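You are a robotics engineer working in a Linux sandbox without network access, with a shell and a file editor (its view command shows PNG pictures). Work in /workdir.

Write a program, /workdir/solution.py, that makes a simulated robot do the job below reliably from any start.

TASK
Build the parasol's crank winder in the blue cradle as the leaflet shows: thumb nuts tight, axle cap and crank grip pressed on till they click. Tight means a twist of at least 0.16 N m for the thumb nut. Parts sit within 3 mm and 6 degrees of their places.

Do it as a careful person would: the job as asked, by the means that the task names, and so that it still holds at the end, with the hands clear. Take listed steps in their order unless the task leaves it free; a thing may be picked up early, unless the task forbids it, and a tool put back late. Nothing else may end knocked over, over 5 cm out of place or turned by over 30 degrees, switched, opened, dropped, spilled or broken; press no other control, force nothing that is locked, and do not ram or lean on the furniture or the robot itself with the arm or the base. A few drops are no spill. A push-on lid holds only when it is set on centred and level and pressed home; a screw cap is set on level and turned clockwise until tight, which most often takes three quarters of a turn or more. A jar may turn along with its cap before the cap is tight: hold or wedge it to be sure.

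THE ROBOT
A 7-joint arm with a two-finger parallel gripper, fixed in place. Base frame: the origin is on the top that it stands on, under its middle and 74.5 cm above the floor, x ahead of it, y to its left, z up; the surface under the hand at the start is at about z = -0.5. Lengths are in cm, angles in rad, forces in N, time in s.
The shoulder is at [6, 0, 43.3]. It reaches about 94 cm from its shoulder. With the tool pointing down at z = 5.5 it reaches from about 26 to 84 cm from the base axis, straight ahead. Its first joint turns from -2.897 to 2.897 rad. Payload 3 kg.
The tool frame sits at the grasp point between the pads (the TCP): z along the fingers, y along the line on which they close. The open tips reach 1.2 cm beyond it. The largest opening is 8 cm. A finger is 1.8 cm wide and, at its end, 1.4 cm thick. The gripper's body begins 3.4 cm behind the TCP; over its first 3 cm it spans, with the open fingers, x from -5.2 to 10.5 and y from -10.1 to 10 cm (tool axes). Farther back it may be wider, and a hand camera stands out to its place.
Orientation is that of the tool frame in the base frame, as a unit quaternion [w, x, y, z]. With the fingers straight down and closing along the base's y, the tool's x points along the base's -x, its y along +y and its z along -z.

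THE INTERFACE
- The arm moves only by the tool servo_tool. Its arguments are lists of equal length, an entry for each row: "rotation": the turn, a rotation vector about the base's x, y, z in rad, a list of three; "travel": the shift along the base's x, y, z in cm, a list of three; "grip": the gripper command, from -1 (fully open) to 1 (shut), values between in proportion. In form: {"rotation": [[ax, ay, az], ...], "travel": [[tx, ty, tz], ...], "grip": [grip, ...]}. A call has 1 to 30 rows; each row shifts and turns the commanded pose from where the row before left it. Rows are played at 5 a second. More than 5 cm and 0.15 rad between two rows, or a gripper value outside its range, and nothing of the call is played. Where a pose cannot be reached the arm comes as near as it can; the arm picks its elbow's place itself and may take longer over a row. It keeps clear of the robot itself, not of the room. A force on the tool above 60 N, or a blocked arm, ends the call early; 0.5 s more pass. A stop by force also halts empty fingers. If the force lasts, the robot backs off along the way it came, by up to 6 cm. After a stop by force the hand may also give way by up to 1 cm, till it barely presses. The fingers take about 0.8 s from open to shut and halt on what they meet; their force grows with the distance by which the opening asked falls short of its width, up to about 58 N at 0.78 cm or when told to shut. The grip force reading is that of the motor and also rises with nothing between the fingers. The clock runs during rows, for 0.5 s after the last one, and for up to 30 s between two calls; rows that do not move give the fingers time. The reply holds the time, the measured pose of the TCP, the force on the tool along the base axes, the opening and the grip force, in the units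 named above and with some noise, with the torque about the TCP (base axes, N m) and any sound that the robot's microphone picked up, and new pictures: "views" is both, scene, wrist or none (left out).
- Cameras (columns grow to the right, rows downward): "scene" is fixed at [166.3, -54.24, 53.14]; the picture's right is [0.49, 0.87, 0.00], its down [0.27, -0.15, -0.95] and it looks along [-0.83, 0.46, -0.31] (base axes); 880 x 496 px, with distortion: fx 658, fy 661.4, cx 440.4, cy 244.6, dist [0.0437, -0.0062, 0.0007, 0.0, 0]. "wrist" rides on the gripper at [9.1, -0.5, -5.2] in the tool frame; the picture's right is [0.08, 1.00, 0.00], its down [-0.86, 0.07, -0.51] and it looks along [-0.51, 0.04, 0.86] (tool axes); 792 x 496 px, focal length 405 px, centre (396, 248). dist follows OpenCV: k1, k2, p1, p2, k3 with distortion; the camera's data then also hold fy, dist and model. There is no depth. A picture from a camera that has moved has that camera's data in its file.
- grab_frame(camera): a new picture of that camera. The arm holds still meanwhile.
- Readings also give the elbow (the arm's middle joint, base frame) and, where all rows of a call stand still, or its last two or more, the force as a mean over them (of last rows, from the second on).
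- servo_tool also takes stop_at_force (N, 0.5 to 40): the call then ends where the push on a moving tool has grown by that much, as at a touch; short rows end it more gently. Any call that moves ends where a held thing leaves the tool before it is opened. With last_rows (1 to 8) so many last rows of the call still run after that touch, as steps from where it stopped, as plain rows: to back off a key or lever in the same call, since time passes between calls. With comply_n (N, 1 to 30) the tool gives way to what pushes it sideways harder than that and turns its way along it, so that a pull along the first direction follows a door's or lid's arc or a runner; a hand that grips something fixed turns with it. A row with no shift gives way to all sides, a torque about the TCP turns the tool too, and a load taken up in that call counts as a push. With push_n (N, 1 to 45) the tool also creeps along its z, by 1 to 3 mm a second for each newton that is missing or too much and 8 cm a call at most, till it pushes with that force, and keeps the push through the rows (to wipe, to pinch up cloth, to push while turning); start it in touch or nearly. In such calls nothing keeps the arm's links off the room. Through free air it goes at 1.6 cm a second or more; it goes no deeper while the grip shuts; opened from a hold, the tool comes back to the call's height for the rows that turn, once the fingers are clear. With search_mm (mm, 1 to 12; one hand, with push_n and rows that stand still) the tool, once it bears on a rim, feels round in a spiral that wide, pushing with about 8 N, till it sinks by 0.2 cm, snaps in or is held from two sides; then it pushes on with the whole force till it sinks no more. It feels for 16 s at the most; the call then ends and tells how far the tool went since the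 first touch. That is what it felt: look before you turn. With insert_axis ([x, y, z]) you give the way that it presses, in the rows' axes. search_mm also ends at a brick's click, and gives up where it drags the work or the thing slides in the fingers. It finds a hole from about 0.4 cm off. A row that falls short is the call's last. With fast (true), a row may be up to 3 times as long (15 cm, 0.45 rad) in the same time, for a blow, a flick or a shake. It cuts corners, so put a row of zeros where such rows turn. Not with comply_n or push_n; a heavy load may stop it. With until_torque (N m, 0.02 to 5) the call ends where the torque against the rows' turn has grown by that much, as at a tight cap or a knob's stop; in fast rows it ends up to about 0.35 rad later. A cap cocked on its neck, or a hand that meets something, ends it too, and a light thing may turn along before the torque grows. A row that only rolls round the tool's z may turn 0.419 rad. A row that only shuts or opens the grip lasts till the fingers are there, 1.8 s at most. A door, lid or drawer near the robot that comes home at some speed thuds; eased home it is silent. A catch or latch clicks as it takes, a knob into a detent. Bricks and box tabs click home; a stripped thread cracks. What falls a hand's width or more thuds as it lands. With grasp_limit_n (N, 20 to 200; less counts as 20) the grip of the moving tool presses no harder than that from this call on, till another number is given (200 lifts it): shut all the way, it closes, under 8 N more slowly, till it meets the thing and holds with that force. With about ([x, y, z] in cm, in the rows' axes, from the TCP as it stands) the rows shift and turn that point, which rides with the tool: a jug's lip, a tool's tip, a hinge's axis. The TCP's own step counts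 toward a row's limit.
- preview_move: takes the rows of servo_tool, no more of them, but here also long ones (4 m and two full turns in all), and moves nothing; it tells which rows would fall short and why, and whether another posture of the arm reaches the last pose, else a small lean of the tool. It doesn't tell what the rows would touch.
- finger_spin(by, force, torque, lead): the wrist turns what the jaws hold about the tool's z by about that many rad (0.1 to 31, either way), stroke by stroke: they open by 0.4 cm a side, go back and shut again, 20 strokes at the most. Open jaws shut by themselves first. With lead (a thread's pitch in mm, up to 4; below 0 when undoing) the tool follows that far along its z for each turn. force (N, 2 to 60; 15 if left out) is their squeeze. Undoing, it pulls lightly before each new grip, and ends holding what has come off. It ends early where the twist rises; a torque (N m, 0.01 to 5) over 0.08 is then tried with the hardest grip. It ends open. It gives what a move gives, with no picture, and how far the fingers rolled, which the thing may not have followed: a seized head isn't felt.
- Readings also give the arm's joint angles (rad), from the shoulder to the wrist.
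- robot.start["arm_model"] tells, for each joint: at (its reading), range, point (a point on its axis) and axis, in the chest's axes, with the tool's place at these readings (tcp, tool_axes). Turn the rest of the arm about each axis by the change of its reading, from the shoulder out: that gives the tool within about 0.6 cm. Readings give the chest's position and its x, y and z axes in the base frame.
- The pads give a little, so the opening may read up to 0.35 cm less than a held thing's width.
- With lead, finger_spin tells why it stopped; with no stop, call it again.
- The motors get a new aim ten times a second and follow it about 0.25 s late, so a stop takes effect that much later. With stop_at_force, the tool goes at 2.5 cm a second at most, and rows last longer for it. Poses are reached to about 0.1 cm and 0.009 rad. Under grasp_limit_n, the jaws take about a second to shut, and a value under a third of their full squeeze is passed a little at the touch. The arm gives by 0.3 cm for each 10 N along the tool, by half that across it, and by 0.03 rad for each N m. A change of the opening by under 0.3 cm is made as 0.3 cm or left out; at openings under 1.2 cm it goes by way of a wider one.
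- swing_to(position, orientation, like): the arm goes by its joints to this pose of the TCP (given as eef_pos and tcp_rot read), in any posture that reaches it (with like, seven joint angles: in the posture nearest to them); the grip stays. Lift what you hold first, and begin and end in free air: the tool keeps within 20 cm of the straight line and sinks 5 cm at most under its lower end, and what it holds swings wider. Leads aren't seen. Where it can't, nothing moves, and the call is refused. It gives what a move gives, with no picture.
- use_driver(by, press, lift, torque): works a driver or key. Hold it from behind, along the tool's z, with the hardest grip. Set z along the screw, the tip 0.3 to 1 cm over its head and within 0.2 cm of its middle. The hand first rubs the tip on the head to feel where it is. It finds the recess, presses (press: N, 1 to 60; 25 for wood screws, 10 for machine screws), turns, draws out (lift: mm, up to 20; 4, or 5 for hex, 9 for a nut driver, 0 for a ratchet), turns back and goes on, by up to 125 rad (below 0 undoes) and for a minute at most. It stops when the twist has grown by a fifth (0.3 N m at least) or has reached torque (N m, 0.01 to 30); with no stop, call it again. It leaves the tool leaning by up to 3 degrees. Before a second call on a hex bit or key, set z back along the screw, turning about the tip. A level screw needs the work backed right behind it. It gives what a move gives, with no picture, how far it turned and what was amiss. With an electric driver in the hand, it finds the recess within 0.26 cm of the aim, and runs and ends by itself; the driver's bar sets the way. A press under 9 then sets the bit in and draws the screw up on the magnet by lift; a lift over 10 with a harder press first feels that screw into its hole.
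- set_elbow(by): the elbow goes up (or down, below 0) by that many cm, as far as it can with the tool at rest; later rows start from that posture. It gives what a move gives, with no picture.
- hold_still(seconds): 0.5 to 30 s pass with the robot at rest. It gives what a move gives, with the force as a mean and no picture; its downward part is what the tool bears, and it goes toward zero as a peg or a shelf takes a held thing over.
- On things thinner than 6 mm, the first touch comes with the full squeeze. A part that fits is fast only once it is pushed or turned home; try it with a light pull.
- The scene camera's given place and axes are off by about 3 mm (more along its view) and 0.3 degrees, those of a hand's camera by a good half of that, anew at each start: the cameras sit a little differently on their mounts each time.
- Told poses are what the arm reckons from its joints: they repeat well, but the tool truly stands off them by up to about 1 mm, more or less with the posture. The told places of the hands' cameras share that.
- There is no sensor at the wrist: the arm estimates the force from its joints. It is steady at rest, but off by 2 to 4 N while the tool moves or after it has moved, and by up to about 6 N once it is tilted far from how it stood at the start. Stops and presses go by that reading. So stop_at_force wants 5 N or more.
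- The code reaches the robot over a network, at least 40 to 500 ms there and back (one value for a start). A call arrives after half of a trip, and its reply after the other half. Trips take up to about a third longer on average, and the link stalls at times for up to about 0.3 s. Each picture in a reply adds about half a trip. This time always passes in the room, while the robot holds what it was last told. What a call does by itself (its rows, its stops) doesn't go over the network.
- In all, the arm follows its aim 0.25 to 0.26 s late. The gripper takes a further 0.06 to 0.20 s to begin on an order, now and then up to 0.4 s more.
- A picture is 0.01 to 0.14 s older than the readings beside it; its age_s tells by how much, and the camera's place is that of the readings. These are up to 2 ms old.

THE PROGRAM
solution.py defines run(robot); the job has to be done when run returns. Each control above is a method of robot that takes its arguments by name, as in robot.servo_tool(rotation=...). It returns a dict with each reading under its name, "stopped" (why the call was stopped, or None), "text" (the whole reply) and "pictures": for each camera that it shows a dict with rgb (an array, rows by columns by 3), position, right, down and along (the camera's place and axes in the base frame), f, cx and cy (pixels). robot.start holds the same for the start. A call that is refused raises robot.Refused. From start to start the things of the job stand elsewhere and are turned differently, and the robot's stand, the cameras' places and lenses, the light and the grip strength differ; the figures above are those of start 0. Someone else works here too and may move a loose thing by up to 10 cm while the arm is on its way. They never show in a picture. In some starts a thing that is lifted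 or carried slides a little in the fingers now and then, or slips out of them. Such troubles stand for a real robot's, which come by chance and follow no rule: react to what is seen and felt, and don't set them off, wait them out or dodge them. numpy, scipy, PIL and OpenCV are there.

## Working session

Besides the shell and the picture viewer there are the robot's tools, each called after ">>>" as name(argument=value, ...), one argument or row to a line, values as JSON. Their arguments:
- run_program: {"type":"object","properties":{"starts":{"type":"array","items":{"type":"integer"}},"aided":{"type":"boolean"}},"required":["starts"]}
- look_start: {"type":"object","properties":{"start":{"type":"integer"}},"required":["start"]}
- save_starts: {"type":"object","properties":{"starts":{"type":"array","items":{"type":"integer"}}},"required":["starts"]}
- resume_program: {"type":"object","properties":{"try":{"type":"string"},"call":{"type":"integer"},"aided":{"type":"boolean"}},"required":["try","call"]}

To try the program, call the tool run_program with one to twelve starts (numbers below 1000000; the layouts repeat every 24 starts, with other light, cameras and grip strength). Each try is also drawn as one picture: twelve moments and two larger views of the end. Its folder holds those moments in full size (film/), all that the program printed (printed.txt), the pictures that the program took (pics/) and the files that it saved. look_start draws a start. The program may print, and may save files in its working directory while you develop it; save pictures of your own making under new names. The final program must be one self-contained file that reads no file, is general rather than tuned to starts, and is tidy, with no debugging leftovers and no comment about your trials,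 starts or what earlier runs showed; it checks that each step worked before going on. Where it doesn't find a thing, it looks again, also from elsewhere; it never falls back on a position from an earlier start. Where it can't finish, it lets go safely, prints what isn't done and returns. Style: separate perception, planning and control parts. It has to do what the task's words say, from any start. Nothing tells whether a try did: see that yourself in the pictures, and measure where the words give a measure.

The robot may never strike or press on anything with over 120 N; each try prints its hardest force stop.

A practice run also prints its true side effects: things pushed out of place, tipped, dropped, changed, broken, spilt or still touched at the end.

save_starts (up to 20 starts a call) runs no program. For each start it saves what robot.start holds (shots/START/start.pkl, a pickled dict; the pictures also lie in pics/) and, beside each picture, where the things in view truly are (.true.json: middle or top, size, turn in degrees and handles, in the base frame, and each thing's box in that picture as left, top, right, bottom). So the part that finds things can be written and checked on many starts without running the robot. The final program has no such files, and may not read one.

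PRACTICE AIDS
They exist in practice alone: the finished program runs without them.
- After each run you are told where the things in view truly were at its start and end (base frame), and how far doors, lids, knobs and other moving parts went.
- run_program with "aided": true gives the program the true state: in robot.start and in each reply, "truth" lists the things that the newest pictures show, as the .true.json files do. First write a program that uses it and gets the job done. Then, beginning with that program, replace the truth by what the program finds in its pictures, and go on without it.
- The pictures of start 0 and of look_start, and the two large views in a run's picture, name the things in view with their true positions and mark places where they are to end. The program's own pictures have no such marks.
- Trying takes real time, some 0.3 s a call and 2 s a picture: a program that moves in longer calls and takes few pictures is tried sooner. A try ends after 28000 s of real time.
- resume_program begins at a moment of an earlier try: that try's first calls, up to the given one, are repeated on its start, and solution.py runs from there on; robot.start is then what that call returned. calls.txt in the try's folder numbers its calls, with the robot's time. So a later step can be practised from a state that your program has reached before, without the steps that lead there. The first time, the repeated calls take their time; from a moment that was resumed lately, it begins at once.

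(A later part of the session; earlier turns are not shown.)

```bash
cd /workdir && cat src/e_plan.py src/f_grasp.py
```

```text
# ======================================================================================
# Planning: reach, clearance and routes
# ======================================================================================


class Trouble(Exception):
    """A step did not work out."""


def pointing_down(yaw):
    """The tool's axes with the fingers down and the camera on the side given by `yaw`."""
    return np.c_[heading(yaw), np.cross(-UP, heading(yaw)), -UP]


class Kinematics:
    """The arm's reach, with its elbow up."""

    def __init__(self, start):
        model = start["arm_model"]
        points = np.array(model["point"])
        self.shoulder = points[0] + start["chest position"]
        self.upper, self.fore = np.linalg.norm(points[3] - points[1]), np.linalg.norm(points[4] - points[3])
        self.hand = abs((model["tcp"] - points[5]) @ model["axis"][6])
        self.offset = np.linalg.norm(np.cross(model["tcp"] - points[5], model["axis"][6]))
        self.crook = angle_between(points[4] - points[3], model["axis"][4])
        self.range = np.array(model["range"])
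        self.mid_turn = np.pi - self.range[6].mean()

    def polar(self, point):
        x, y = np.asarray(point)[:2] - self.shoulder[:2]
        return np.arctan2(y, x), np.hypot(x, y)

    def solve(self, poses):
        """For each tool pose: its slack to the nearest limit (1 is ample, below 0 out of reach), the places
        that the wrist may swing to as the arm picks its posture, and the elbow."""
        axes, tcp = np.array([p.R for p in poses]), np.array([p.t for p in poses])
        along = axes[:, :, 2]
        flange = tcp - self.hand * along - self.shoulder
        hinge = unit(np.cross(UP, flange))
        for _ in range(4):
            out = unit(np.cross(along, hinge))
            wrist = flange - self.offset * out
            radial, span = unit(wrist * (1, 1, 0)), np.linalg.norm(wrist, axis=1)
            lateral = np.cross(UP, radial)
            opening = (self.upper ** 2 + span ** 2 - self.fore ** 2) / (2 * self.upper * span)
            pitch = np.arccos(wrist[:, 2] / span) - np.arccos(np.clip(opening, -1, 1))
            elbow = self.upper * (radial * np.sin(pitch)[:, None] + UP * np.cos(pitch)[:, None])
            dip = np.arctan2(((wrist - elbow) * radial).sum(1), (wrist - elbow)[:, 2]) + self.crook
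            forearm = radial * np.sin(dip)[:, None] + UP * np.cos(dip)[:, None]
            hinge = np.cross(forearm, along)
            hinge = unit(hinge * np.sign((hinge * lateral).sum(1))[:, None] + 0.02 * lateral)
        twist = np.arccos(np.clip((hinge * lateral).sum(1), -1, 1))
        bend = np.arctan2((np.cross(forearm, along) * hinge).sum(1), (forearm * along).sum(1))
        roll = np.arctan2((axes[:, :, 1] * out).sum(1), -(axes[:, :, 0] * out).sum(1))
        slack = np.min([
            (self.upper + self.fore - 0.15 - span) / 3,
            (span - 23) / 3,
            (bend - self.range[5, 0] - 0.05) / 0.3,
            np.maximum((1.35 - twist) / 0.3, 0.5 - np.abs(bend)),
            (np.ptp(self.range[6]) / 2 - 0.1 - np.abs(wrap(roll - self.range[6].mean()))) / 0.4,
            (self.range[0, 1] - 0.1 - np.abs(np.arctan2(wrist[:, 1], wrist[:, 0]))) / 0.3], axis=0)
        swing = np.interp(bend, (-0.5, 0, 1), (2.0, 1.0, 0.25))[:, None, None] * np.linspace(-1, 1, 5)[:, None]
        outs = out[:, None] * np.cos(swing) + np.cross(along, out)[:, None] * np.sin(swing)
        return np.minimum(slack, 1), flange[:, None] - self.offset * outs + self.shoulder, elbow + self.shoulder

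    def unroll(self, pose):
        """A tool pose as bearing, radius, height, turn and two leans, which the joints can blend."""
        bearing, radius = self.polar(pose.t)
        lean = turn_between(-UP, pose.axis)
        side = rotation(-lean) @ pose.R[:, 0]
        turn = self.mid_turn + wrap(np.arctan2(side[1], side[0]) - bearing - self.mid_turn)
        return np.array([bearing, radius, pose.t[2], turn, *(rotation(-UP * bearing) @ lean)[:2]])

    def roll_up(self, values):
        bearing, radius, z, turn = values[:4]
        lean = rotation(UP * bearing) @ (*values[4:], 0)
        return Pose(rotation(lean) @ pointing_down(bearing + turn), [*(self.shoulder + radius * heading(bearing))[:2], z])

    def blend(self, stops, stride=3.0):
        """Closely spaced poses along the stops (as given by unroll)."""
        poses = []
        for a, b in zip(stops, stops[1:]):
            bearing, radius, z, turn = np.abs(b - a)[:4]
            travel = np.linalg.norm([bearing * max(a[1], b[1]), radius, z])
            count = int(max(travel / stride, (bearing + turn + np.linalg.norm((b - a)[4:])) / 0.13)) + 1
            if not poses or np.abs(b - a).max() > 1e-3:
                poses += [self.roll_up(a + (b - a) * k / count) for k in range(1, count + 1)]
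        return poses


def skin(x0, x1, y0, y1, z0, z1, step):
    """Points all over a box's faces."""
    marks = [np.linspace(a, b, int(np.ceil((b - a) / step)) + 1) for a, b in ((x0, x1), (y0, y1), (z0, z1))]
    grid = np.stack(np.meshgrid(*marks, indexing="ij"), -1)
    outer = np.ones(grid.shape[:3], bool)
    outer[1:-1, 1:-1, :-1] = False
    return grid[outer]


HAND_POINTS = np.concatenate([
    skin(-2.1, 2.1, -10.1, 10.1, -4.0, -3.4, 0.6), skin(-2.8, 2.8, -10.2, 10.2, -10.5, -6.0, 1.5),
    skin(-5.2, -3.0, -1.9, 1.9, -8.0, -4.4, 0.7), skin(2.5, 7.5, -1.0, 1.0, -7.0, -6.5, 0.7),
    skin(6.6, 11.4, -2.2, 2.2, -8.0, -4.4, 0.8), [(*xy, z) for xy in ring(5.0, 16) for z in (-12, -16, -21, -27)],
    [(*xy, -11.5) for xy in ring(8.5, 24)]])
FINGER_POINTS = np.concatenate([
    skin(-0.5, 0.5, 0, 1.4, 1.0, 1.17, 0.35), skin(-0.88, 0.88, 0, 1.45, -0.6, 0.85, 0.4),
    skin(-1.0, 1.0, 1.2, 2.1, -1.6, -1.5, 0.45), skin(-1.1, 1.1, 1.3, 2.7, -3.4, -2.5, 0.5)])


def hand_points(opening):
    finger = FINGER_POINTS + (0, opening / 2, 0)
    return np.concatenate([HAND_POINTS, finger, finger * (1, -1, 1)])


class Relief:
    """A height map of what stands on the table, to keep the hand clear of it."""

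    CELL = 0.125
    CORNER = np.array([-70.0, -112.0])
    SIZE = (1440, 1792)
    MARGINS = (0.125, 0.25, 0.5, 1.0, 2.0)
    PLATFORM = Shape(prism(rectangle(-21, 15.6, -14, 21.5), 0, 10.5))
    WALL = Shape(prism(rectangle(-150, 150, 21, 150), 0, 200))

    def __init__(self, table, bodies):
        self.table = table
        heights = np.zeros(self.SIZE, np.int16)
        walls = [Body(self.WALL, b.pose, b.scale) for b in bodies if b.shape is LEAFLET]
        slabs = [body(solid.rings[k:k + 2]).reshape(-1, 3)
                 for body in [*bodies, *walls, Body(self.PLATFORM, Pose())]
                 for solid in body.shape.solids if not solid.hole for k in range(len(solid.rings) - 1)]
        for slab in sorted(slabs, key=lambda s: s[:, 2].max()):
            corners = np.round(((slab[:, :2] - self.CORNER) / self.CELL - 0.5) * 8).astype(np.int32)
            cv2.fillConvexPoly(heights, cv2.convexHull(corners[:, ::-1].copy()),
                               int(100 * (slab[:, 2].max() - table)), shift=3)
        self.layers = []
        for margin in self.MARGINS:
            disc = cv2.getStructuringElement(cv2.MORPH_ELLIPSE, (2 * round(margin / self.CELL) + 1,) * 2)
            self.layers.append(cv2.dilate(heights, disc))

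    def _cells(self, points):
        cells = np.clip(((points[..., :2] - self.CORNER) / self.CELL).astype(int), 0, np.array(self.SIZE) - 1)
        return cells[..., 0] * self.SIZE[1] + cells[..., 1]

    def beneath(self, points):
        """How high the things near each point stand above the table."""
        return self.layers[-1].take(self._cells(points)) / 100

    def clearance(self, points):
        """The margin that each set of points keeps to the things (0 where it touches them or the table)."""
        cells, above = self._cells(points), 100 * (points[..., 2] - self.table)
        kept = np.zeros(points.shape[:-2])
        for margin, layer in zip(self.MARGINS, self.layers):
            ground = layer.take(cells)
            kept[(above > np.where(ground > 0, ground + 100 * (margin - self.MARGINS[0]), 5)).all(-1)] = margin
        return kept


class Planner:
    """Chooses poses and routes that the arm reaches without touching anything."""

    def __init__(self, start):
        self.kinematics = Kinematics(start)

    def assess(self, poses, relief, points, least_slack=0.0):
        """For each tool pose, the arm's slack and the clearance of `points` (tool frame) and of the arm."""
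        slack, wrists, elbow = self.kinematics.solve(poses)
        clearance = np.zeros(len(poses))
        girth = np.r_[np.c_[ring(6.0, 8), np.zeros(8)], np.c_[ring(4.5, 8), np.full(8, -4.5)], [-6.0 * UP]]
        for k in np.flatnonzero(slack >= least_slack):
            forearm = np.r_[wrists[k], 0.75 * wrists[k] + 0.25 * elbow[k]][:, None] + girth
            clearance[k] = relief.clearance(np.r_[poses[k](points), forearm.reshape(-1, 3)])
        return slack, clearance

    def routes(self, start, goal, relief, points):
        """Ways from one tool pose to another, up, across and down: lowest first, and last those that strain the joints."""
        kinematics, strained = self.kinematics, []
        a, b = kinematics.unroll(start), kinematics.unroll(goal)
        at_ends = [min(relief.clearance(pose(points)), 0.125) for pose in (start, goal)]
        if flat_distance(start.t, goal.t) < 15:
            direct = kinematics.blend([a, b])
            if self.assess(direct, relief, points)[1].min() >= 1 and relief.clearance(start(points)) >= 1:
                yield direct
        for rise, tucked in itertools.product((0, 3, 6, 10, 15, 21, 28, 36), (False, True)):
            climbs = []
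            for end in (a, b):
                over = np.r_[end[:2], max(min(a[2], b[2]) + rise, end[2]), end[3:]]
                climbs.append([end, np.r_[end[:2], min(over[2], end[2] + 4), end[3:]], over])
                if tucked:
                    over[1], over[4:] = np.clip(over[1], 34, 68), 0
                    over[3] = np.clip(over[3], kinematics.mid_turn - 2, kinematics.mid_turn + 2)
            legs = [kinematics.blend(stops) for stops in (climbs[0], [climbs[0][-1], climbs[1][-1]], climbs[1][::-1])]
            if all(self.assess(leg, relief, points, -np.inf)[1].min() >= need
                   for leg, need in zip(legs, (at_ends[0], 2, at_ends[1]))):
                route = [pose for leg in legs for pose in leg]
                slack = kinematics.solve(route)[0].min()
                if slack > -0.05:
                    yield route
                else:
                    strained.append((rise / 20 - slack, route))
        yield from (route for _, route in sorted(strained, key=lambda pair: pair[0]))

    def low_routes(self, start, goal, relief, points, load):
        """Ways to carry a load (points in the tool frame), best first: low, and over bare table where that can be."""
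        kinematics, found = self.kinematics, []
        a, b = kinematics.unroll(start), kinematics.unroll(goal)
        for via in [(start.t + goal.t) / 2, *ring(11, 12, goal.t[:2])]:
            c = np.r_[kinematics.polar(via), b[2:]]
            c[3:] -= (b - a)[3:] * np.clip(1 - flat_distance(start.t, via) / 10, 0, 0.5)
            poses = kinematics.blend([stop * (1, 1, 0, 1, 1, 1) for stop in (a, a, c, b)], stride=1.5)
            swept = np.array([pose(points) for pose in poses])
            heights = ndimage.maximum_filter((relief.beneath(swept) + 1.2 - swept[..., 2]).max(1), 3)
            below = relief.beneath(np.array([pose(load) for pose in poses])).max(1)
            poses = [pose.shifted(UP * (relief.table + height)) for pose, height in zip(poses, heights)]
            found.append((np.sum(heights + 2 * below + 4 * (below > 0)), [start, *poses, goal]))
        for _, poses in sorted(found, key=lambda pair: pair[0]):
            route = kinematics.blend([kinematics.unroll(pose) for pose in poses], stride=2.0)
            clearance = self.assess(route, relief, points, least_slack=-1)[1]
            if clearance[np.argmax(clearance > 0):].min() > 0:
                yield route

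    def viewpoints(self, target, distance, camera, relief, points, side=None, avoid=(), lowest=0.0, slant=32 * DEG):
        """Tool poses, best first, that show a point from about a distance and from a side (a yaw)."""
        bearing = self.kinematics.polar(target)[0]
        poses, costs = [], []
        for turn, lean, off_axis, stretch in itertools.product(
                np.arange(70, 381, 15) * DEG, np.array([0, 15, 30, -15]) * DEG,
                np.array([12, 22, 32, 42]) * DEG, (1, 1.2, 1.5, 1.9, 2.5)):
            axes = rotation(-heading(bearing + np.pi / 2) * lean) @ pointing_down(bearing + turn)
            sight = axes @ (-np.sin(off_axis), 0, np.cos(off_axis))
            pose = Pose(axes, target - sight * distance * stretch - axes @ camera.t)
            if pose.t[2] < relief.table + lowest:
                continue
            cost = 3 * abs(lean) + 2 * abs(angle_between(sight, -UP) - slant) + 3 * np.log(stretch)
            cost += 0 if side is None else 0.5 * abs(wrap(bearing + turn - side))
            cost += sum(4 * max(0, 40 * DEG - angle_between(sight, target - eye)) for eye in avoid)
            poses.append(pose), costs.append(cost)
        for k in np.argsort(costs):
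            slack, clearance = self.assess([poses[k]], relief, points)
            if slack[0] > 0.25 and clearance[0] >= 2:
                yield poses[k]

    def tour(self, points, sample, relief, hull, start):
        """A few tool poses, in a short order, whose pictures between them show the points of the table."""
        kinematics = self.kinematics
        bearings = [kinematics.polar(point)[0] for point in points]
        poses = [kinematics.roll_up([bearing, radius, relief.table + 22, turn * DEG, 0, 0])
                 for bearing in np.linspace(min(bearings, default=0), max(bearings, default=0), 14)
                 for radius in range(30, 75, 7) for turn in (90, 135, 180, 225, 270, 360)]
        slack, clearance = self.assess(poses, relief, hull)
        poses = list(itertools.compress(poses, (slack > 0.3) & (clearance >= 2)))
        as_seen = [(sample.tool @ pose.inv)(points) for pose in poses]
        covers = np.array([sample.shows(seen, sample.blockers) & sample.frames(sample.project(seen), 25)
                           & (np.linalg.norm(seen - sample.pose.t, axis=1) < 44) for seen in as_seen])
        need, chosen = np.ones(len(points)), []
        while poses and len(chosen) < 12 and (covers @ need).max() >= 5:
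            best = np.argmax(covers @ need)
            chosen.append(poses[best])
            need[covers[best]] = np.where(need[covers[best]] == 1, 0.25, 0)
        ordered = [start]
        while chosen:
            here = kinematics.unroll(ordered[-1])
            chosen.sort(key=lambda pose: np.abs(kinematics.unroll(pose) - here)[:4] @ (40, 1, 1, 25))
            ordered.append(chosen.pop(0))
        return ordered[1:]
# ======================================================================================
# Planning: the leaflet's steps, and how to hold each part
# ======================================================================================

PAD_MIDDLE, PAD_HALF, PAD_ROUNDING = 0.33, 0.44, 0.44
FULL_OPENING = 8.0
ALL_ROUND = range(0, 180, 15)
TILTS = np.arange(-49, 50, 7) * DEG


class Pinch:
    """Where the pads hold an upright part: the point between their tips, and the ways (degrees) they may close."""

    def __init__(self, width, tips, yaws=ALL_ROUND):
        self.width, self.tips, self.yaws = width, tips, yaws

    def on(self, body):
        return [(body(self.tips), body.pose.yaw + yaw * DEG, self.width * body.scale) for yaw in self.yaws]


def disc(radius):
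    return cv2.getStructuringElement(cv2.MORPH_ELLIPSE, (2 * round(radius) + 1,) * 2)


def any_pinches(body, cell=0.1):
    """All level pinches (tips, yaw, width) on a body however it lies: where its two sides bear opposite each other."""
    points = body(body.shape.skin)
    along = body.pose.R[:, 0] if abs(body.pose.axis[2]) > 0.95 else body.pose.axis
    for yaw in np.arctan2(along[1], along[0]) + np.array(ALL_ROUND) * DEG:
        frame = Pose.at(*body.middle[:2], body.lowest, yaw) @ Pose.at(y=-body.radius - 1)
        local = frame.inv(points)
        cells = tuple(np.maximum(np.round(local[:, 1:] / cell), 0).astype(int).T)
        sides = np.full((2, cells[0].max() + 10, cells[1].max() + 10), -99, np.float32)
        np.maximum.at(sides[0], cells, local[:, 0]), np.maximum.at(sides[1], cells, -local[:, 0])
        front, back = (cv2.dilate(side, disc(1.0 / cell)) for side in sides)
        opposed = cv2.dilate(sum(cv2.dilate(side, disc(1)) for side in sides), disc(0.5 / cell))
        firm = (opposed > 0.3) & (opposed > front + back - 0.08)
        depth = ndimage.distance_transform_edt(firm) * (np.arange(firm.shape[1]) * cell >= 1.0)
        for _ in range(5):
            i, j = np.unravel_index(np.argmax(depth), depth.shape)
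            if depth[i, j] > 0:
                yield frame([(front[i, j] - back[i, j]) / 2, i * cell, j * cell - pad_depth(UP)]), yaw, front[i, j] + back[i, j]
                depth[max(i - 3, 0):i + 4, max(j - 3, 0):j + 4] = 0


def pad_depth(way):
    """How far a pad reaches from its middle in a direction given in the tool frame."""
    return PAD_HALF * (abs(way[0]) + abs(way[2])) + PAD_ROUNDING


class Grasp:
    """A hold on a part: the tool's pose in the part's frame, the width between the pads, and their room."""

    def __init__(self, hold, width, room, cost):
        self.hold, self.width, self.cost = hold, width, cost
        self.opening = min(width + 2 * room, FULL_OPENING)


def hover_over(tool, body):
    """The tool drawn back until its tips are clear of what lies between them."""
    points = tool.inv(body(body.shape.bulk))
    return tool @ Pose.at(z=min(points[np.abs(points[:, 0]) < 1.5, 2].min(initial=0) - 2.2, -2.5))


class Step:
    """One step of the leaflet: a part and its seat on an earlier one, its host.

    The part meets its guide `entry` above the seat; one that is screwed or pressed on comes to rest `short` of it.
    """

    def __init__(self, name, shape, host, seat, entry, *pinches, short=0.0):
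        self.name, self.shape, self.host, self.seat = name, shape, host, np.array(seat)
        self.entry, self.pinches, self.short = entry, pinches, short
        self.slender = shape in (AXLE, GRIP)  # better taken lying than stood up on the table

    def ways_down(self):
        """Directions in the part that may point down as it is put aside, and how awkwardly each leaves it."""
        shape, downs, costs = self.shape, [], []
        for rest in shape.rests:
            down, spins = -rest.R[2], shape.folds or 36
            too_wide = np.ptp(shape.edges[:, 0] @ np.cross(down, UP)) > FULL_OPENING - 1.5 and not self.slender
            cost = 8 * abs(angle_between(down, -UP) - self.slender * np.pi / 2) + 8 * too_wide
            for spin, lean in itertools.product(range(spins), np.array([0, 10, 20]) * DEG):
                leaning = cone(rotation(UP * 2 * np.pi * spin / spins) @ down, lean, 16 if lean else 1)
                downs.extend(leaning), costs.extend([cost + 12 * lean] * len(leaning))
        return np.array(downs), np.array(costs)


STEPS = [
    Step("case", CASE, CRADLE, (0, 0, PLATE_TOP), 1.15, *[Pinch(5.6, (x, 0, 0.2), [90]) for x in (0, -0.7, 0.7, -1.3)]),
    Step("lower bush", BUSH, CASE, (*AXLE_AT, 0.6), 0.8, Pinch(2.5, (0, 0, 0.88))),
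    Step("axle", AXLE, CASE, (*AXLE_AT, 0.6), 1.4, Pinch(1.04, (0, 0, 4.6), [0, 60, 120])),
    Step("spool", SPOOL, CASE, (*AXLE_AT, 2.0), 6.8, Pinch(4.0, (0, 0, 0.15))),
    Step("ratchet wheel", RATCHET, CASE, (*AXLE_AT, 3.6), 5.2, Pinch(2.2, (0, 0, 0.78))),
    Step("pawl", PAWL, CASE, (*PAWL_AT, 3.61), 1.15, Pinch(2.75, (0, -0.615, 0.2), [90])),
    Step("hood", HOOD, CASE, (0, 0, 1.4), 7.4, Pinch(5.6, (0, 0, 2.5), [90])),
    Step("first thumb nut", NUT, CASE, (*STUDS_AT[0], 5.4), 1.1, Pinch(2.2, (0, 0, 0.2)), short=0.6),
    Step("second thumb nut", NUT, CASE, (*STUDS_AT[1], 5.4), 1.1, Pinch(2.2, (0, 0, 0.2)), short=0.6),
    Step("upper bush", BUSH, HOOD, (*AXLE_AT, 4.1), 3.3, Pinch(2.5, (0, 0, 0.88))),
    Step("crank arm", CRANK, HOOD, (*AXLE_AT, 5.5), 1.9, Pinch(2.51, (0, 0, 0.15), [90])),
    Step("axle cap", CAP, HOOD, (*AXLE_AT, 6.5), 0.9, Pinch(2.0, (0, 0, 0.2)), short=0.35),
    Step("crank grip", GRIP, CRANK, (CRANK_THROW, 0, 1.0), 1.8, Pinch(2.38, (0, 0, 1.9)), short=0.35),
]


class GraspPlanner(Planner):
    """Chooses how to hold a part so that it can be both taken and put down."""

    def rate(self, poses, relief, opening):
        """A cost for how tight these tool poses are, in reach and in room; infinite where they can't be taken."""
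        slack, clearance = self.assess(poses, relief, hand_points(opening))
        return 2 * (1 - slack.min()) ** 2 + 0.15 / clearance.min() if clearance.min() > 0 else np.inf

    def grasps(self, body, relief, pinches=None):
        """The grasps that can take a body where it lies, best first: these pinches from above, or else any."""
        pinches, tilts = (any_pinches(body), TILTS) if pinches is None else (pinches, [0])
        itself, weight, found = Relief(relief.table, [body]), body(body.shape.bulk.mean(0)), []
        for (tips, yaw, width), flip, tilt in itertools.product(pinches, (0, np.pi), tilts):
            axes = rotation(heading(yaw) * tilt) @ pointing_down(yaw + flip + np.pi / 2)
            tool = Pose(axes, tips + UP * pad_depth(axes[2])) @ Pose.at(z=-PAD_MIDDLE)
            if width > FULL_OPENING - 0.6 or not itself.clearance(tool(hand_points(width + 1.4))):
                continue
            for room in (0.7, 0.35):
                cost = self.rate([tool, hover_over(tool, body), tool.shifted(3 * UP)], relief, width + 2 * room)
                if cost < np.inf:
                    cost += 2 * tilt ** 2 + 0.2 / room + 0.4 * np.linalg.norm(tool([0, 0, PAD_MIDDLE]) - weight)
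                    found.append(Grasp(body.pose.inv @ tool, width, room, cost))
                    break
        return sorted(found, key=lambda grasp: grasp.cost)

    def fittings(self, step, body, seat, relief):
        """Grasps that take a part straight to its seat, each with the part's pose there, best first."""
        if body.tilt < 8 * DEG:
            grasps = self.grasps(body, relief, [place for pinch in step.pinches for place in pinch.on(body)])
        else:
            grasps = self.grasps(body, relief) if step.slender else []
        turns, found = step.shape.folds or 24, []
        for grasp in grasps:
            slant = angle_between(grasp.hold.axis, -UP)
            for goal in [seat @ Pose.at(yaw=2 * np.pi * k / turns) for k in range(turns) if slant < 57 * DEG]:
                tool = goal @ grasp.hold
                drop = self.drop(step, tool, relief, grasp.width)
                cost = self.rate([tool.shifted(UP * z) for z in (drop, step.entry + 2)], relief, grasp.width + 0.8)
                found.append((grasp.cost + cost + drop + 4 * slant ** 2, grasp, goal))
        return [(grasp, goal) for cost, grasp, goal in sorted(found, key=lambda option: option[0]) if cost < np.inf]

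    def drop(self, step, tool, relief, width):
        """How far above its seat a part that slides down the axle must be let go, for the hand to touch nothing."""
        if step.entry < 5:
            return 0.0
        heights = np.arange(0, 4, 0.1)
        clear = relief.clearance(tool(hand_points(width + 0.8)) + (heights[:, None, None] - 0.1) * UP) > 0
        return float(heights[np.argmax(clear)])

    def free_spots(self, body, ground, relief):
        """Roomy places in easy reach, best first, within the patch of table outlined by `ground`."""
        outline = ConvexHull(ground[:, :2]).equations
        marks = [np.arange(low, high, 2.0) for low, high in zip(ground.min(0)[:2], ground.max(0)[:2])]
        spots = np.array([(x, y, relief.table) for x, y in itertools.product(*marks)])
        spots = spots[(spots[:, :2] @ outline[:, :2].T + outline[:, 2]).max(1) < -body.radius / 2]
        room = np.zeros(len(spots))
        for radius in np.arange(0, body.radius + 10, 2.0):
            circle = np.c_[ring(radius, 36), np.full(36, 0.5 + max(0, radius - body.radius - 3))]
            room += (room == radius) * 2 * (relief.clearance(spots[:, None] + circle) >= 2)
        radius = np.linalg.norm((spots - self.kinematics.shoulder)[:, :2], axis=1)
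        cost = np.linalg.norm(spots - body.middle, axis=1) / 10 + np.abs(radius - np.clip(radius, 56 if body.tilt > 0.2 else 38, 66)) - room
        cost[room < body.radius / 2] = np.inf
        while np.isfinite(cost.min(initial=np.inf)):
            yield spots[np.argmin(cost)]
            cost[np.linalg.norm(spots - spots[np.argmin(cost)], axis=1) < 7] = np.inf

    def settings_down(self, step, body, seat, grasps, ground, relief):
        """Grasps, each with a pose on the table, that leave a part more upright or easier to get at, best first."""
        downs, awkwardness = step.ways_down()
        corners = body.shape.edges[:, 0] * body.scale
        depths, options = (corners[ConvexHull(corners).vertices] @ downs.T).max(0), []
        for grasp in grasps:
            hand = grasp.hold(hand_points(grasp.width + 1))
            fall = np.maximum((hand[ConvexHull(hand).vertices] @ downs.T).max(0) + 0.08 - depths, 0)
            _, sideways, ahead = (downs @ grasp.hold.R).T
            costs = grasp.cost + awkwardness + 6 * fall + 6 * np.abs(sideways) + 1 - ahead
            costs[(ahead < np.cos(56 * DEG)) | (fall > 0.7)] = np.inf
            k = np.argmin(costs)
            axes = rotation(turn_between(downs[k], -UP))
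            place = [*(-body.scale * axes @ body.shape.middle)[:2], depths[k] + fall[k]]
            options.append((costs[k], grasp, Pose(axes, place)))
        spots = list(itertools.islice(self.free_spots(body, ground, relief), 6))
        second_best = []
        for cost, grasp, pose in sorted(options, key=lambda option: option[0])[:80]:
            for goal in self.placings(body.moved_to(pose), grasp, spots, relief) if cost < np.inf else ():
                if self.fittings(step, body.moved_to(goal), seat, relief):
                    yield grasp, goal
                else:
                    second_best.append((grasp, goal))
            if len(second_best) > 10:
                break
        yield from second_best

    def placings(self, body, grasp, spots, relief):
        """For each spot where there is room, the handiest way to turn a held part there."""
        for spot in spots:
            goals = [Pose.at(*spot, yaw) @ body.pose for yaw in np.arange(0, 360, 20) * DEG]
            goals = [goal for goal in goals if relief.clearance(body.moved_to(goal)(body.shape.bulk) + 0.2 * UP) >= 1]
            costs = [self.rate([(goal @ grasp.hold).shifted(UP * z) for z in (0, 6)], relief, grasp.width + 1)
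                     + 3 * goal.axis @ heading(self.kinematics.polar(spot)[0]) for goal in goals]
            if min(costs, default=np.inf) < np.inf:
                yield goals[np.argmin(costs)]
```

```bash
cd /workdir && cat src/g_control.py src/h_job.py
```

```text
# ======================================================================================
# Control
# ======================================================================================


class Arm:
    """Drives the tool through poses and keeps its latest readings."""

    STILL = np.zeros(3), np.zeros(3)
    ROLL = 0.4  # the turn of one row that only rolls the tool
    EMPTY = 0.25  # shut fingers that hold something are open by more than this

    def __init__(self, robot):
        self.robot = robot
        self.mount = Mount()
        self.held = None  # the body in the fingers, in the tool frame
        self.clicked = False
        self._read(robot.start)
        self.aim = self.pose
        self.width = self.opening
        self.camera = self.pose.inv @ self.look().told

    def _read(self, reply):
        w, x, y, z = reply["tcp_rot"]
        self.pose = Pose(Rotation.from_quat([x, y, z, w]).as_matrix(), reply["eef_pos"])
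        self.opening = reply["opening"]
        self.clicked |= "click" in str(reply.get("heard"))
        return reply

    @property
    def load(self):
        """What the fingers hold, in the base frame, as a list."""
        return [self.held.moved_to(self.pose @ self.held.pose)] if self.held else []

    @property
    def hull(self):
        """Points all over the hand and what it holds, in the tool frame."""
        load = [self.held(self.held.shape.bulk), self.held(self.held.shape.edges[::3, 0])] if self.held else []
        return np.concatenate([hand_points(max(self.opening, self.width)), *load])

    def _rows(self, poses, stride=4.5):
        """Rows of shifts and turns that lead the commanded pose through these poses."""
        rows = []
        for a, b in zip([self.aim, *poses], poses):
            shift, turn = a.step_to(b)
            count = int(max(np.linalg.norm(shift) / stride, np.linalg.norm(turn) / 0.145)) + 1
            rows += [(shift / count, turn / count)] * count
        return rows

    def _arguments(self, rows, widths=None):
        widths = np.full(len(rows), self.width) if widths is None else np.array(widths)
        return dict(travel=[shift.tolist() for shift, _ in rows], rotation=[turn.tolist() for _, turn in rows],
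                    grip=np.clip(1 - 2 * widths / FULL_OPENING, -1, 1).tolist())

    def reaches(self, poses):
        """Whether the robot's own check finds all of these poses in reach, one after the other."""
        poses = poses[::-1][::len(poses) // 30 + 1][::-1]
        rows = [a.step_to(b) for a, b in zip([self.aim, *poses], poses)]
        return "would fall short" not in self.robot.preview_move(**self._arguments(rows))["text"]

    def follow(self, poses, stride=4.5, **options):
        """Moves through the poses, by at most `stride` in each row; gives why it was stopped, or None."""
        rows, stopped = self._rows(poses, stride), None
        while rows and not stopped:
            stopped = self._read(self.robot.servo_tool(**self._arguments(rows[:30]), **options))["stopped"]
            rows = rows[30:]
        self.aim = self.pose if stopped else poses[-1]
        if self.held and ("left the tool" in str(stopped) or self.opening < self.EMPTY):
            raise Trouble("it slipped out of the fingers")
        return stopped

    def move(self, poses, gently=False):
        """Moves through poses where nothing should be in the way; `gently` is slow, and stops at a touch."""
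        stopped = self.follow(poses, 0.5, stop_at_force=14) if gently else self.follow(poses)
        if stopped:
            raise Trouble(f"a move was {stopped}")

    def feel(self, pose, force):
        """Creeps toward a pose until the tool is there or is pushed back with this force."""
        self.follow([pose], 0.2, stop_at_force=force)

    def feel_for_hole(self):
        self.follow([self.aim] * 2, push_n=10, search_mm=3, insert_axis=[0, 0, -1])
        self.aim = self.pose

    def settle(self, pose, within=0.03, tries=4):
        """Nudges the tool until its measured pose is the one asked."""
        if np.linalg.norm(self.aim.step_to(pose)) > 0.01:
            self.follow([pose])
        for _ in range(tries):
            shift, turn = self.pose.step_to(pose)
            if np.linalg.norm(shift * (1, 1, 0.5)) < within and np.linalg.norm(turn) < 0.006:
                break
            self.follow([self.aim.shifted(0.6 * shift).turned(0.6 * turn)])
        self.aim = pose

    def set_width(self, width):
        """Opens or shuts the fingers, with their full force; gives the opening."""
        self.width = min(width, FULL_OPENING)
        self._read(self.robot.servo_tool(**self._arguments([self.STILL]), grasp_limit_n=200))
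        return self.opening

    def twirl(self, rolls, advance):
        """One quick clockwise stroke on a free-running nut, with a grip so light that it slips when the nut seats."""
        forth, back = ([(np.zeros(3), self.aim.axis * self.ROLL * way)] * rolls for way in (1, -1))
        rows = [self.STILL, (self.aim.axis * advance, np.zeros(3)), *forth, self.STILL, *back]
        widths = [0] * (rolls + 2) + [self.width] * (rolls + 1)
        stopped = self._read(self.robot.servo_tool(**self._arguments(rows, widths), grasp_limit_n=20))["stopped"]
        self.aim = self.pose if stopped else self.aim @ Pose.at(z=advance)
        if stopped:
            raise Trouble(f"a stroke was {stopped}")

    def tighten(self, torque, pitch):
        """Turns a nut on until it holds against this torque; gives whether it did."""
        reply = self._read(self.robot.finger_spin(by=20, force=20, torque=torque, lead=10 * pitch))
        self.aim, self.width = self.pose, self.opening
        return "rose to the torque" in str(reply["stopped"])

    def look(self):
        """A wrist picture."""
        picture = self.robot.grab_frame(camera="wrist")["pictures"]["wrist"]
        return View(picture, self.mount, self.pose, [Body(jaws(round(self.opening, 1)), self.pose), *self.load])

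    def look_from_afar(self):
        """A picture of the fixed camera."""
        return View(self.robot.grab_frame(camera="scene")["pictures"]["scene"], Mount())
# ======================================================================================
# The job: looking about
# ======================================================================================

SEARCH_ORDER = (HOOD, CASE, BLOCK, BUSH, CAP, PAWL, SPOOL, GRIP, NUT, RATCHET, CRANK, AXLE)


class Scout:
    """Moves the hand about the table without touching anything, and keeps the scene up to date."""

    def __init__(self, robot):
        self.arm, self.planner, self.scene = Arm(robot), GraspPlanner(robot.start), Scene()
        self.places = []  # where things stood at first: there is table between these points
        self.last_seen = None  # where a thing was that has since gone missing
        self._relief = None, None

    def relief(self, but=()):
        bodies = self.scene.bodies(but)
        if self._relief[0] != bodies:
            self._relief = bodies, Relief(self.scene.table, bodies)
        return self._relief[1]

    def go(self, goal):
        """Takes the tool to a pose by a clear route, slowly where that is tight; gives whether there was one."""
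        arm, planner, relief, hull = self.arm, self.planner, self.relief(), self.arm.hull
        low = planner.low_routes(arm.aim, goal, relief, hull, arm.held(arm.held.shape.bulk)) if arm.held else ()
        for route in itertools.chain(itertools.islice(low, 3), itertools.islice(planner.routes(arm.aim, goal, relief, hull), 10)):
            if arm.reaches(route):
                tight = relief.clearance(np.array([pose(hull) for pose in [arm.aim, *route]])) < 1
                for gently, leg in itertools.groupby(zip(tight[:-1] | tight[1:], route), key=lambda pair: pair[0]):
                    arm.move([pose for _, pose in leg], gently)
                return True
        return False

    def travel(self, goal):
        if not self.go(goal):
            raise Trouble("no clear route was found")

    def look_at(self, point, distance, avoid=(), side=None, **wishes):
        """A wrist picture of a point, or None if there is no place to take it from."""
        arm = self.arm
        side = np.arctan2(arm.aim.R[1, 0], arm.aim.R[0, 0]) if side is None else side
        poses = self.planner.viewpoints(point, distance, arm.camera, self.relief(), arm.hull, side, avoid, **wishes)
        return arm.look() if any(self.go(pose) for pose in itertools.islice(poses, 8)) else None

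    def look_around(self, point, distance, count, views=(), **wishes):
        """Adds pictures of a point from other sides to those given, until there are `count`."""
        views = list(views)
        for _ in range(count - len(views)):
            view = self.look_at(point, distance, [view.pose.t for view in views], **wishes)
            views += [view] if view else []
        return views

    def overview(self):
        """Finds the cradle and the leaflet from high above; gives the pictures taken."""
        arm, scene, kinematics = self.arm, self.scene, self.planner.kinematics
        afar = arm.look_from_afar()
        hints = [kinematics.polar(pose.t) for pose, _, _ in blue_patches(afar, scene.table + PLATE_TOP)]
        for bearing in [b for b, radius in hints if 25 < radius < 80] + [0, 0.9, -0.9, 1.8, -1.8]:
            poses = [kinematics.roll_up([bearing + 0.3 * k, 36, 42, np.pi + 0.25 * k, 0, 0]) for k in (-1, 0, 1)]
            views = [arm.look() for pose in poses if self.go(pose)]
            if views:
                seat_camera(views, sideways=True)
                cradle = find_cradle(views, scene.table)
                leaflet = cradle and find_leaflet([*views, afar], cradle)
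                if leaflet:
                    scene.cradle, scene.leaflet = cradle, leaflet
                    return views
        raise Trouble("the cradle and the leaflet were not found")

    def measure_cradle(self, overview):
        """Looks at the cradle from all round, for its exact place and the camera's seat; gives the pictures."""
        scene = self.scene
        bearing = self.planner.kinematics.polar(scene.cradle.middle)[0]
        views = [self.look_at(scene.cradle.middle, distance, side=bearing + side * DEG, lowest=14, slant=slant * DEG)
                 for side, distance, slant in ((90, 22, 35), (135, 30, 15), (180, 22, 35), (270, 22, 35), (360, 22, 35))]
        views = [view for view in views if view]
        cradle = find_cradle(views, TABLE_GUESS) or scene.cradle
        fit = calibrate(cradle, overview + views)
        note("cradle", fit.support, fit.body.pose.t, fit.body.scale, self.arm.mount.error.t)
        flipped = fit.body.pose.R[:, 0] @ scene.leaflet.pose.R[:, 0] < 0
        scene.cradle = fit.body.moved_to(fit.body.pose @ Pose.at(yaw=np.pi * flipped))
        scene.leaflet = Fit(scene.leaflet, overview + views, leeway(height=1, size=0.05), tolerances=(5, 3, 2, 1)).body
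        return views

    def possible(self, points):
        """Which points of the table a part could lie at and be reached."""
        radius = np.linalg.norm((points - self.planner.kinematics.shoulder)[..., :2], axis=-1)
        depth = self.scene.leaflet.pose.inv(points)[..., 1]
        off_platform = ((points < Relief.PLATFORM.low) | (points > Relief.PLATFORM.high))[..., :2].any(-1)
        return (radius < 92) & (depth < 14) & (depth > -60) & off_platform

    def scan(self, centre, reach, sample):
        """Pictures that between them show the table round a point; `sample` is any wrist picture."""
        marks = np.arange(-reach, reach + 1, 3.0)
        points = np.array([(centre[0] + x, centre[1] + y, self.scene.table) for x in marks for y in marks
                           if np.hypot(x, y) <= reach])
        points = points[self.possible(points) & (self.relief().clearance(points[:, None] + 2.5 * UP) > 0)]
        poses = self.planner.tour(points, sample, self.relief(), self.arm.hull, self.arm.aim)
        return [self.arm.look() for pose in poses if self.go(pose)]

    def missing(self):
        """The shapes of which fewer are known than the job has."""
        wanted = [BLOCK] + [step.shape for step in STEPS]
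        known = [body.shape for body in self.scene.bodies() + self.arm.load]
        return [shape for shape in SEARCH_ORDER for _ in range(wanted.count(shape) - known.count(shape))]

    def search(self, views, centre, reach, kind=Search):
        """Adds the missing things that these views show; gives whether all are known now."""
        scene = self.scene
        search = kind(views, scene, centre, reach, self.possible)
        for shape in self.missing():
            fit = shape in self.missing() and search.find(shape)
            note("search", kind.__name__, nm(shape), fit and (fit.score, pp(fit.body.pose)))
            scene.loose += [fit.body] if fit else []
            if fit and shape is BLOCK and AXLE in self.missing():
                scene.loose.append(Body(AXLE, fit.body.pose.shifted(UP * 0.4 * scene.scale), scene.scale))
        return not self.missing()

    def survey(self):
        views = self.overview()
        views += self.measure_cradle(views)
        centre = self.scene.cradle.middle
        for reach in (50, 70):
            views += self.scan(centre, reach, views[0])
            if self.search(views, centre, reach + 10):
                break
        self.places = [np.zeros(3), *[body.middle for body in self.scene.bodies()]]

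    def seek(self):
        """Looks for what is missing: round the place where it was last seen, then farther and farther off."""
        centre = self.scene.cradle.middle
        near, self.last_seen = centre if self.last_seen is None else np.r_[self.last_seen[:2], centre[2]], None
        self.arm.width = FULL_OPENING
        views = self.look_around(near, 27, 3, lowest=14)
        if views and (self.search(views, near, 25) or self.search(views, near, 14, FallenSearch)):
            return
        views += [self.arm.look()]
        views += self.scan(near, 30, views[-1])
        if self.search(views, near, 40) or self.search(self.look_around(centre, 22, 4, lowest=12), centre, 14, FallenSearch):
            return
        self.search(views + self.scan(centre, 70, views[-1]), centre, 80)

    def forget(self, body):
        note("forget", nm(body.shape))
        self.scene.loose.remove(body)
        self.last_seen = body.middle

    def notice_moves(self, view):
        """Forgets the loose things that a picture should show but doesn't."""
        for body in list(self.scene.loose):
            others = self.scene.around(body)
            shown = view.shows(body(body.shape.bulk), [*others, *view.blockers]).mean()
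            if shown > 0.8 and view.pixel_size(body.middle) < 0.09 and paint_share(body, [view], others) < 0.1:
                self.forget(body)

    def locate(self, shape):
        """A loose part, measured from close by, and the pictures that show it."""
        scene = self.scene
        if self.last_seen is not None or all(body.shape is not shape for body in scene.loose):
            self.seek()
        body = next((body for body in reversed(scene.loose) if body.shape is shape), None)
        if not body:
            raise Trouble("it was not found")
        self.arm.width = FULL_OPENING
        views = self.look_around(body.middle, 12 + 1.2 * body.radius, 2, lowest=6)
        if not views:
            raise Trouble("it can't be seen from close by")
        fit = measure(body, views, scene.around(body))
        note("measure", fit.score, fit.support, "moved", (fit.body.middle - body.middle).round(2), "tilt", fit.body.tilt / DEG, "low", fit.body.lowest - scene.table)
        if fit.score < 0.33:
            self.forget(body)
            raise Trouble("it is not where it was seen")
        body = scene.replace(body, fit.body)
        for view in views:
            self.notice_moves(view)
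        if self.last_seen is not None:
            raise Trouble("something near it has moved")
        return body, views

    def refresh(self, shape, views):
        """Measures a part of the winder, or the cradle, anew."""
        body = self.scene.fixed(shape)
        freedom = leeway(shift=0.1, height=0.05 if len(views) > 1 else 0.01, turn=0.06 if shape is CRANK else 0.01)
        fit = Fit(body, views, freedom, self.scene.around(body), tolerances=(4, 3, 2, 1.2, 0.8, 0.6))
        note("  host", nm(shape), fit.support, fit.count, fit.moved[:3].round(2), fit.moved[5] / DEG)
        if fit.support > 0.3:
            self.scene.replace(body, fit.body)
```

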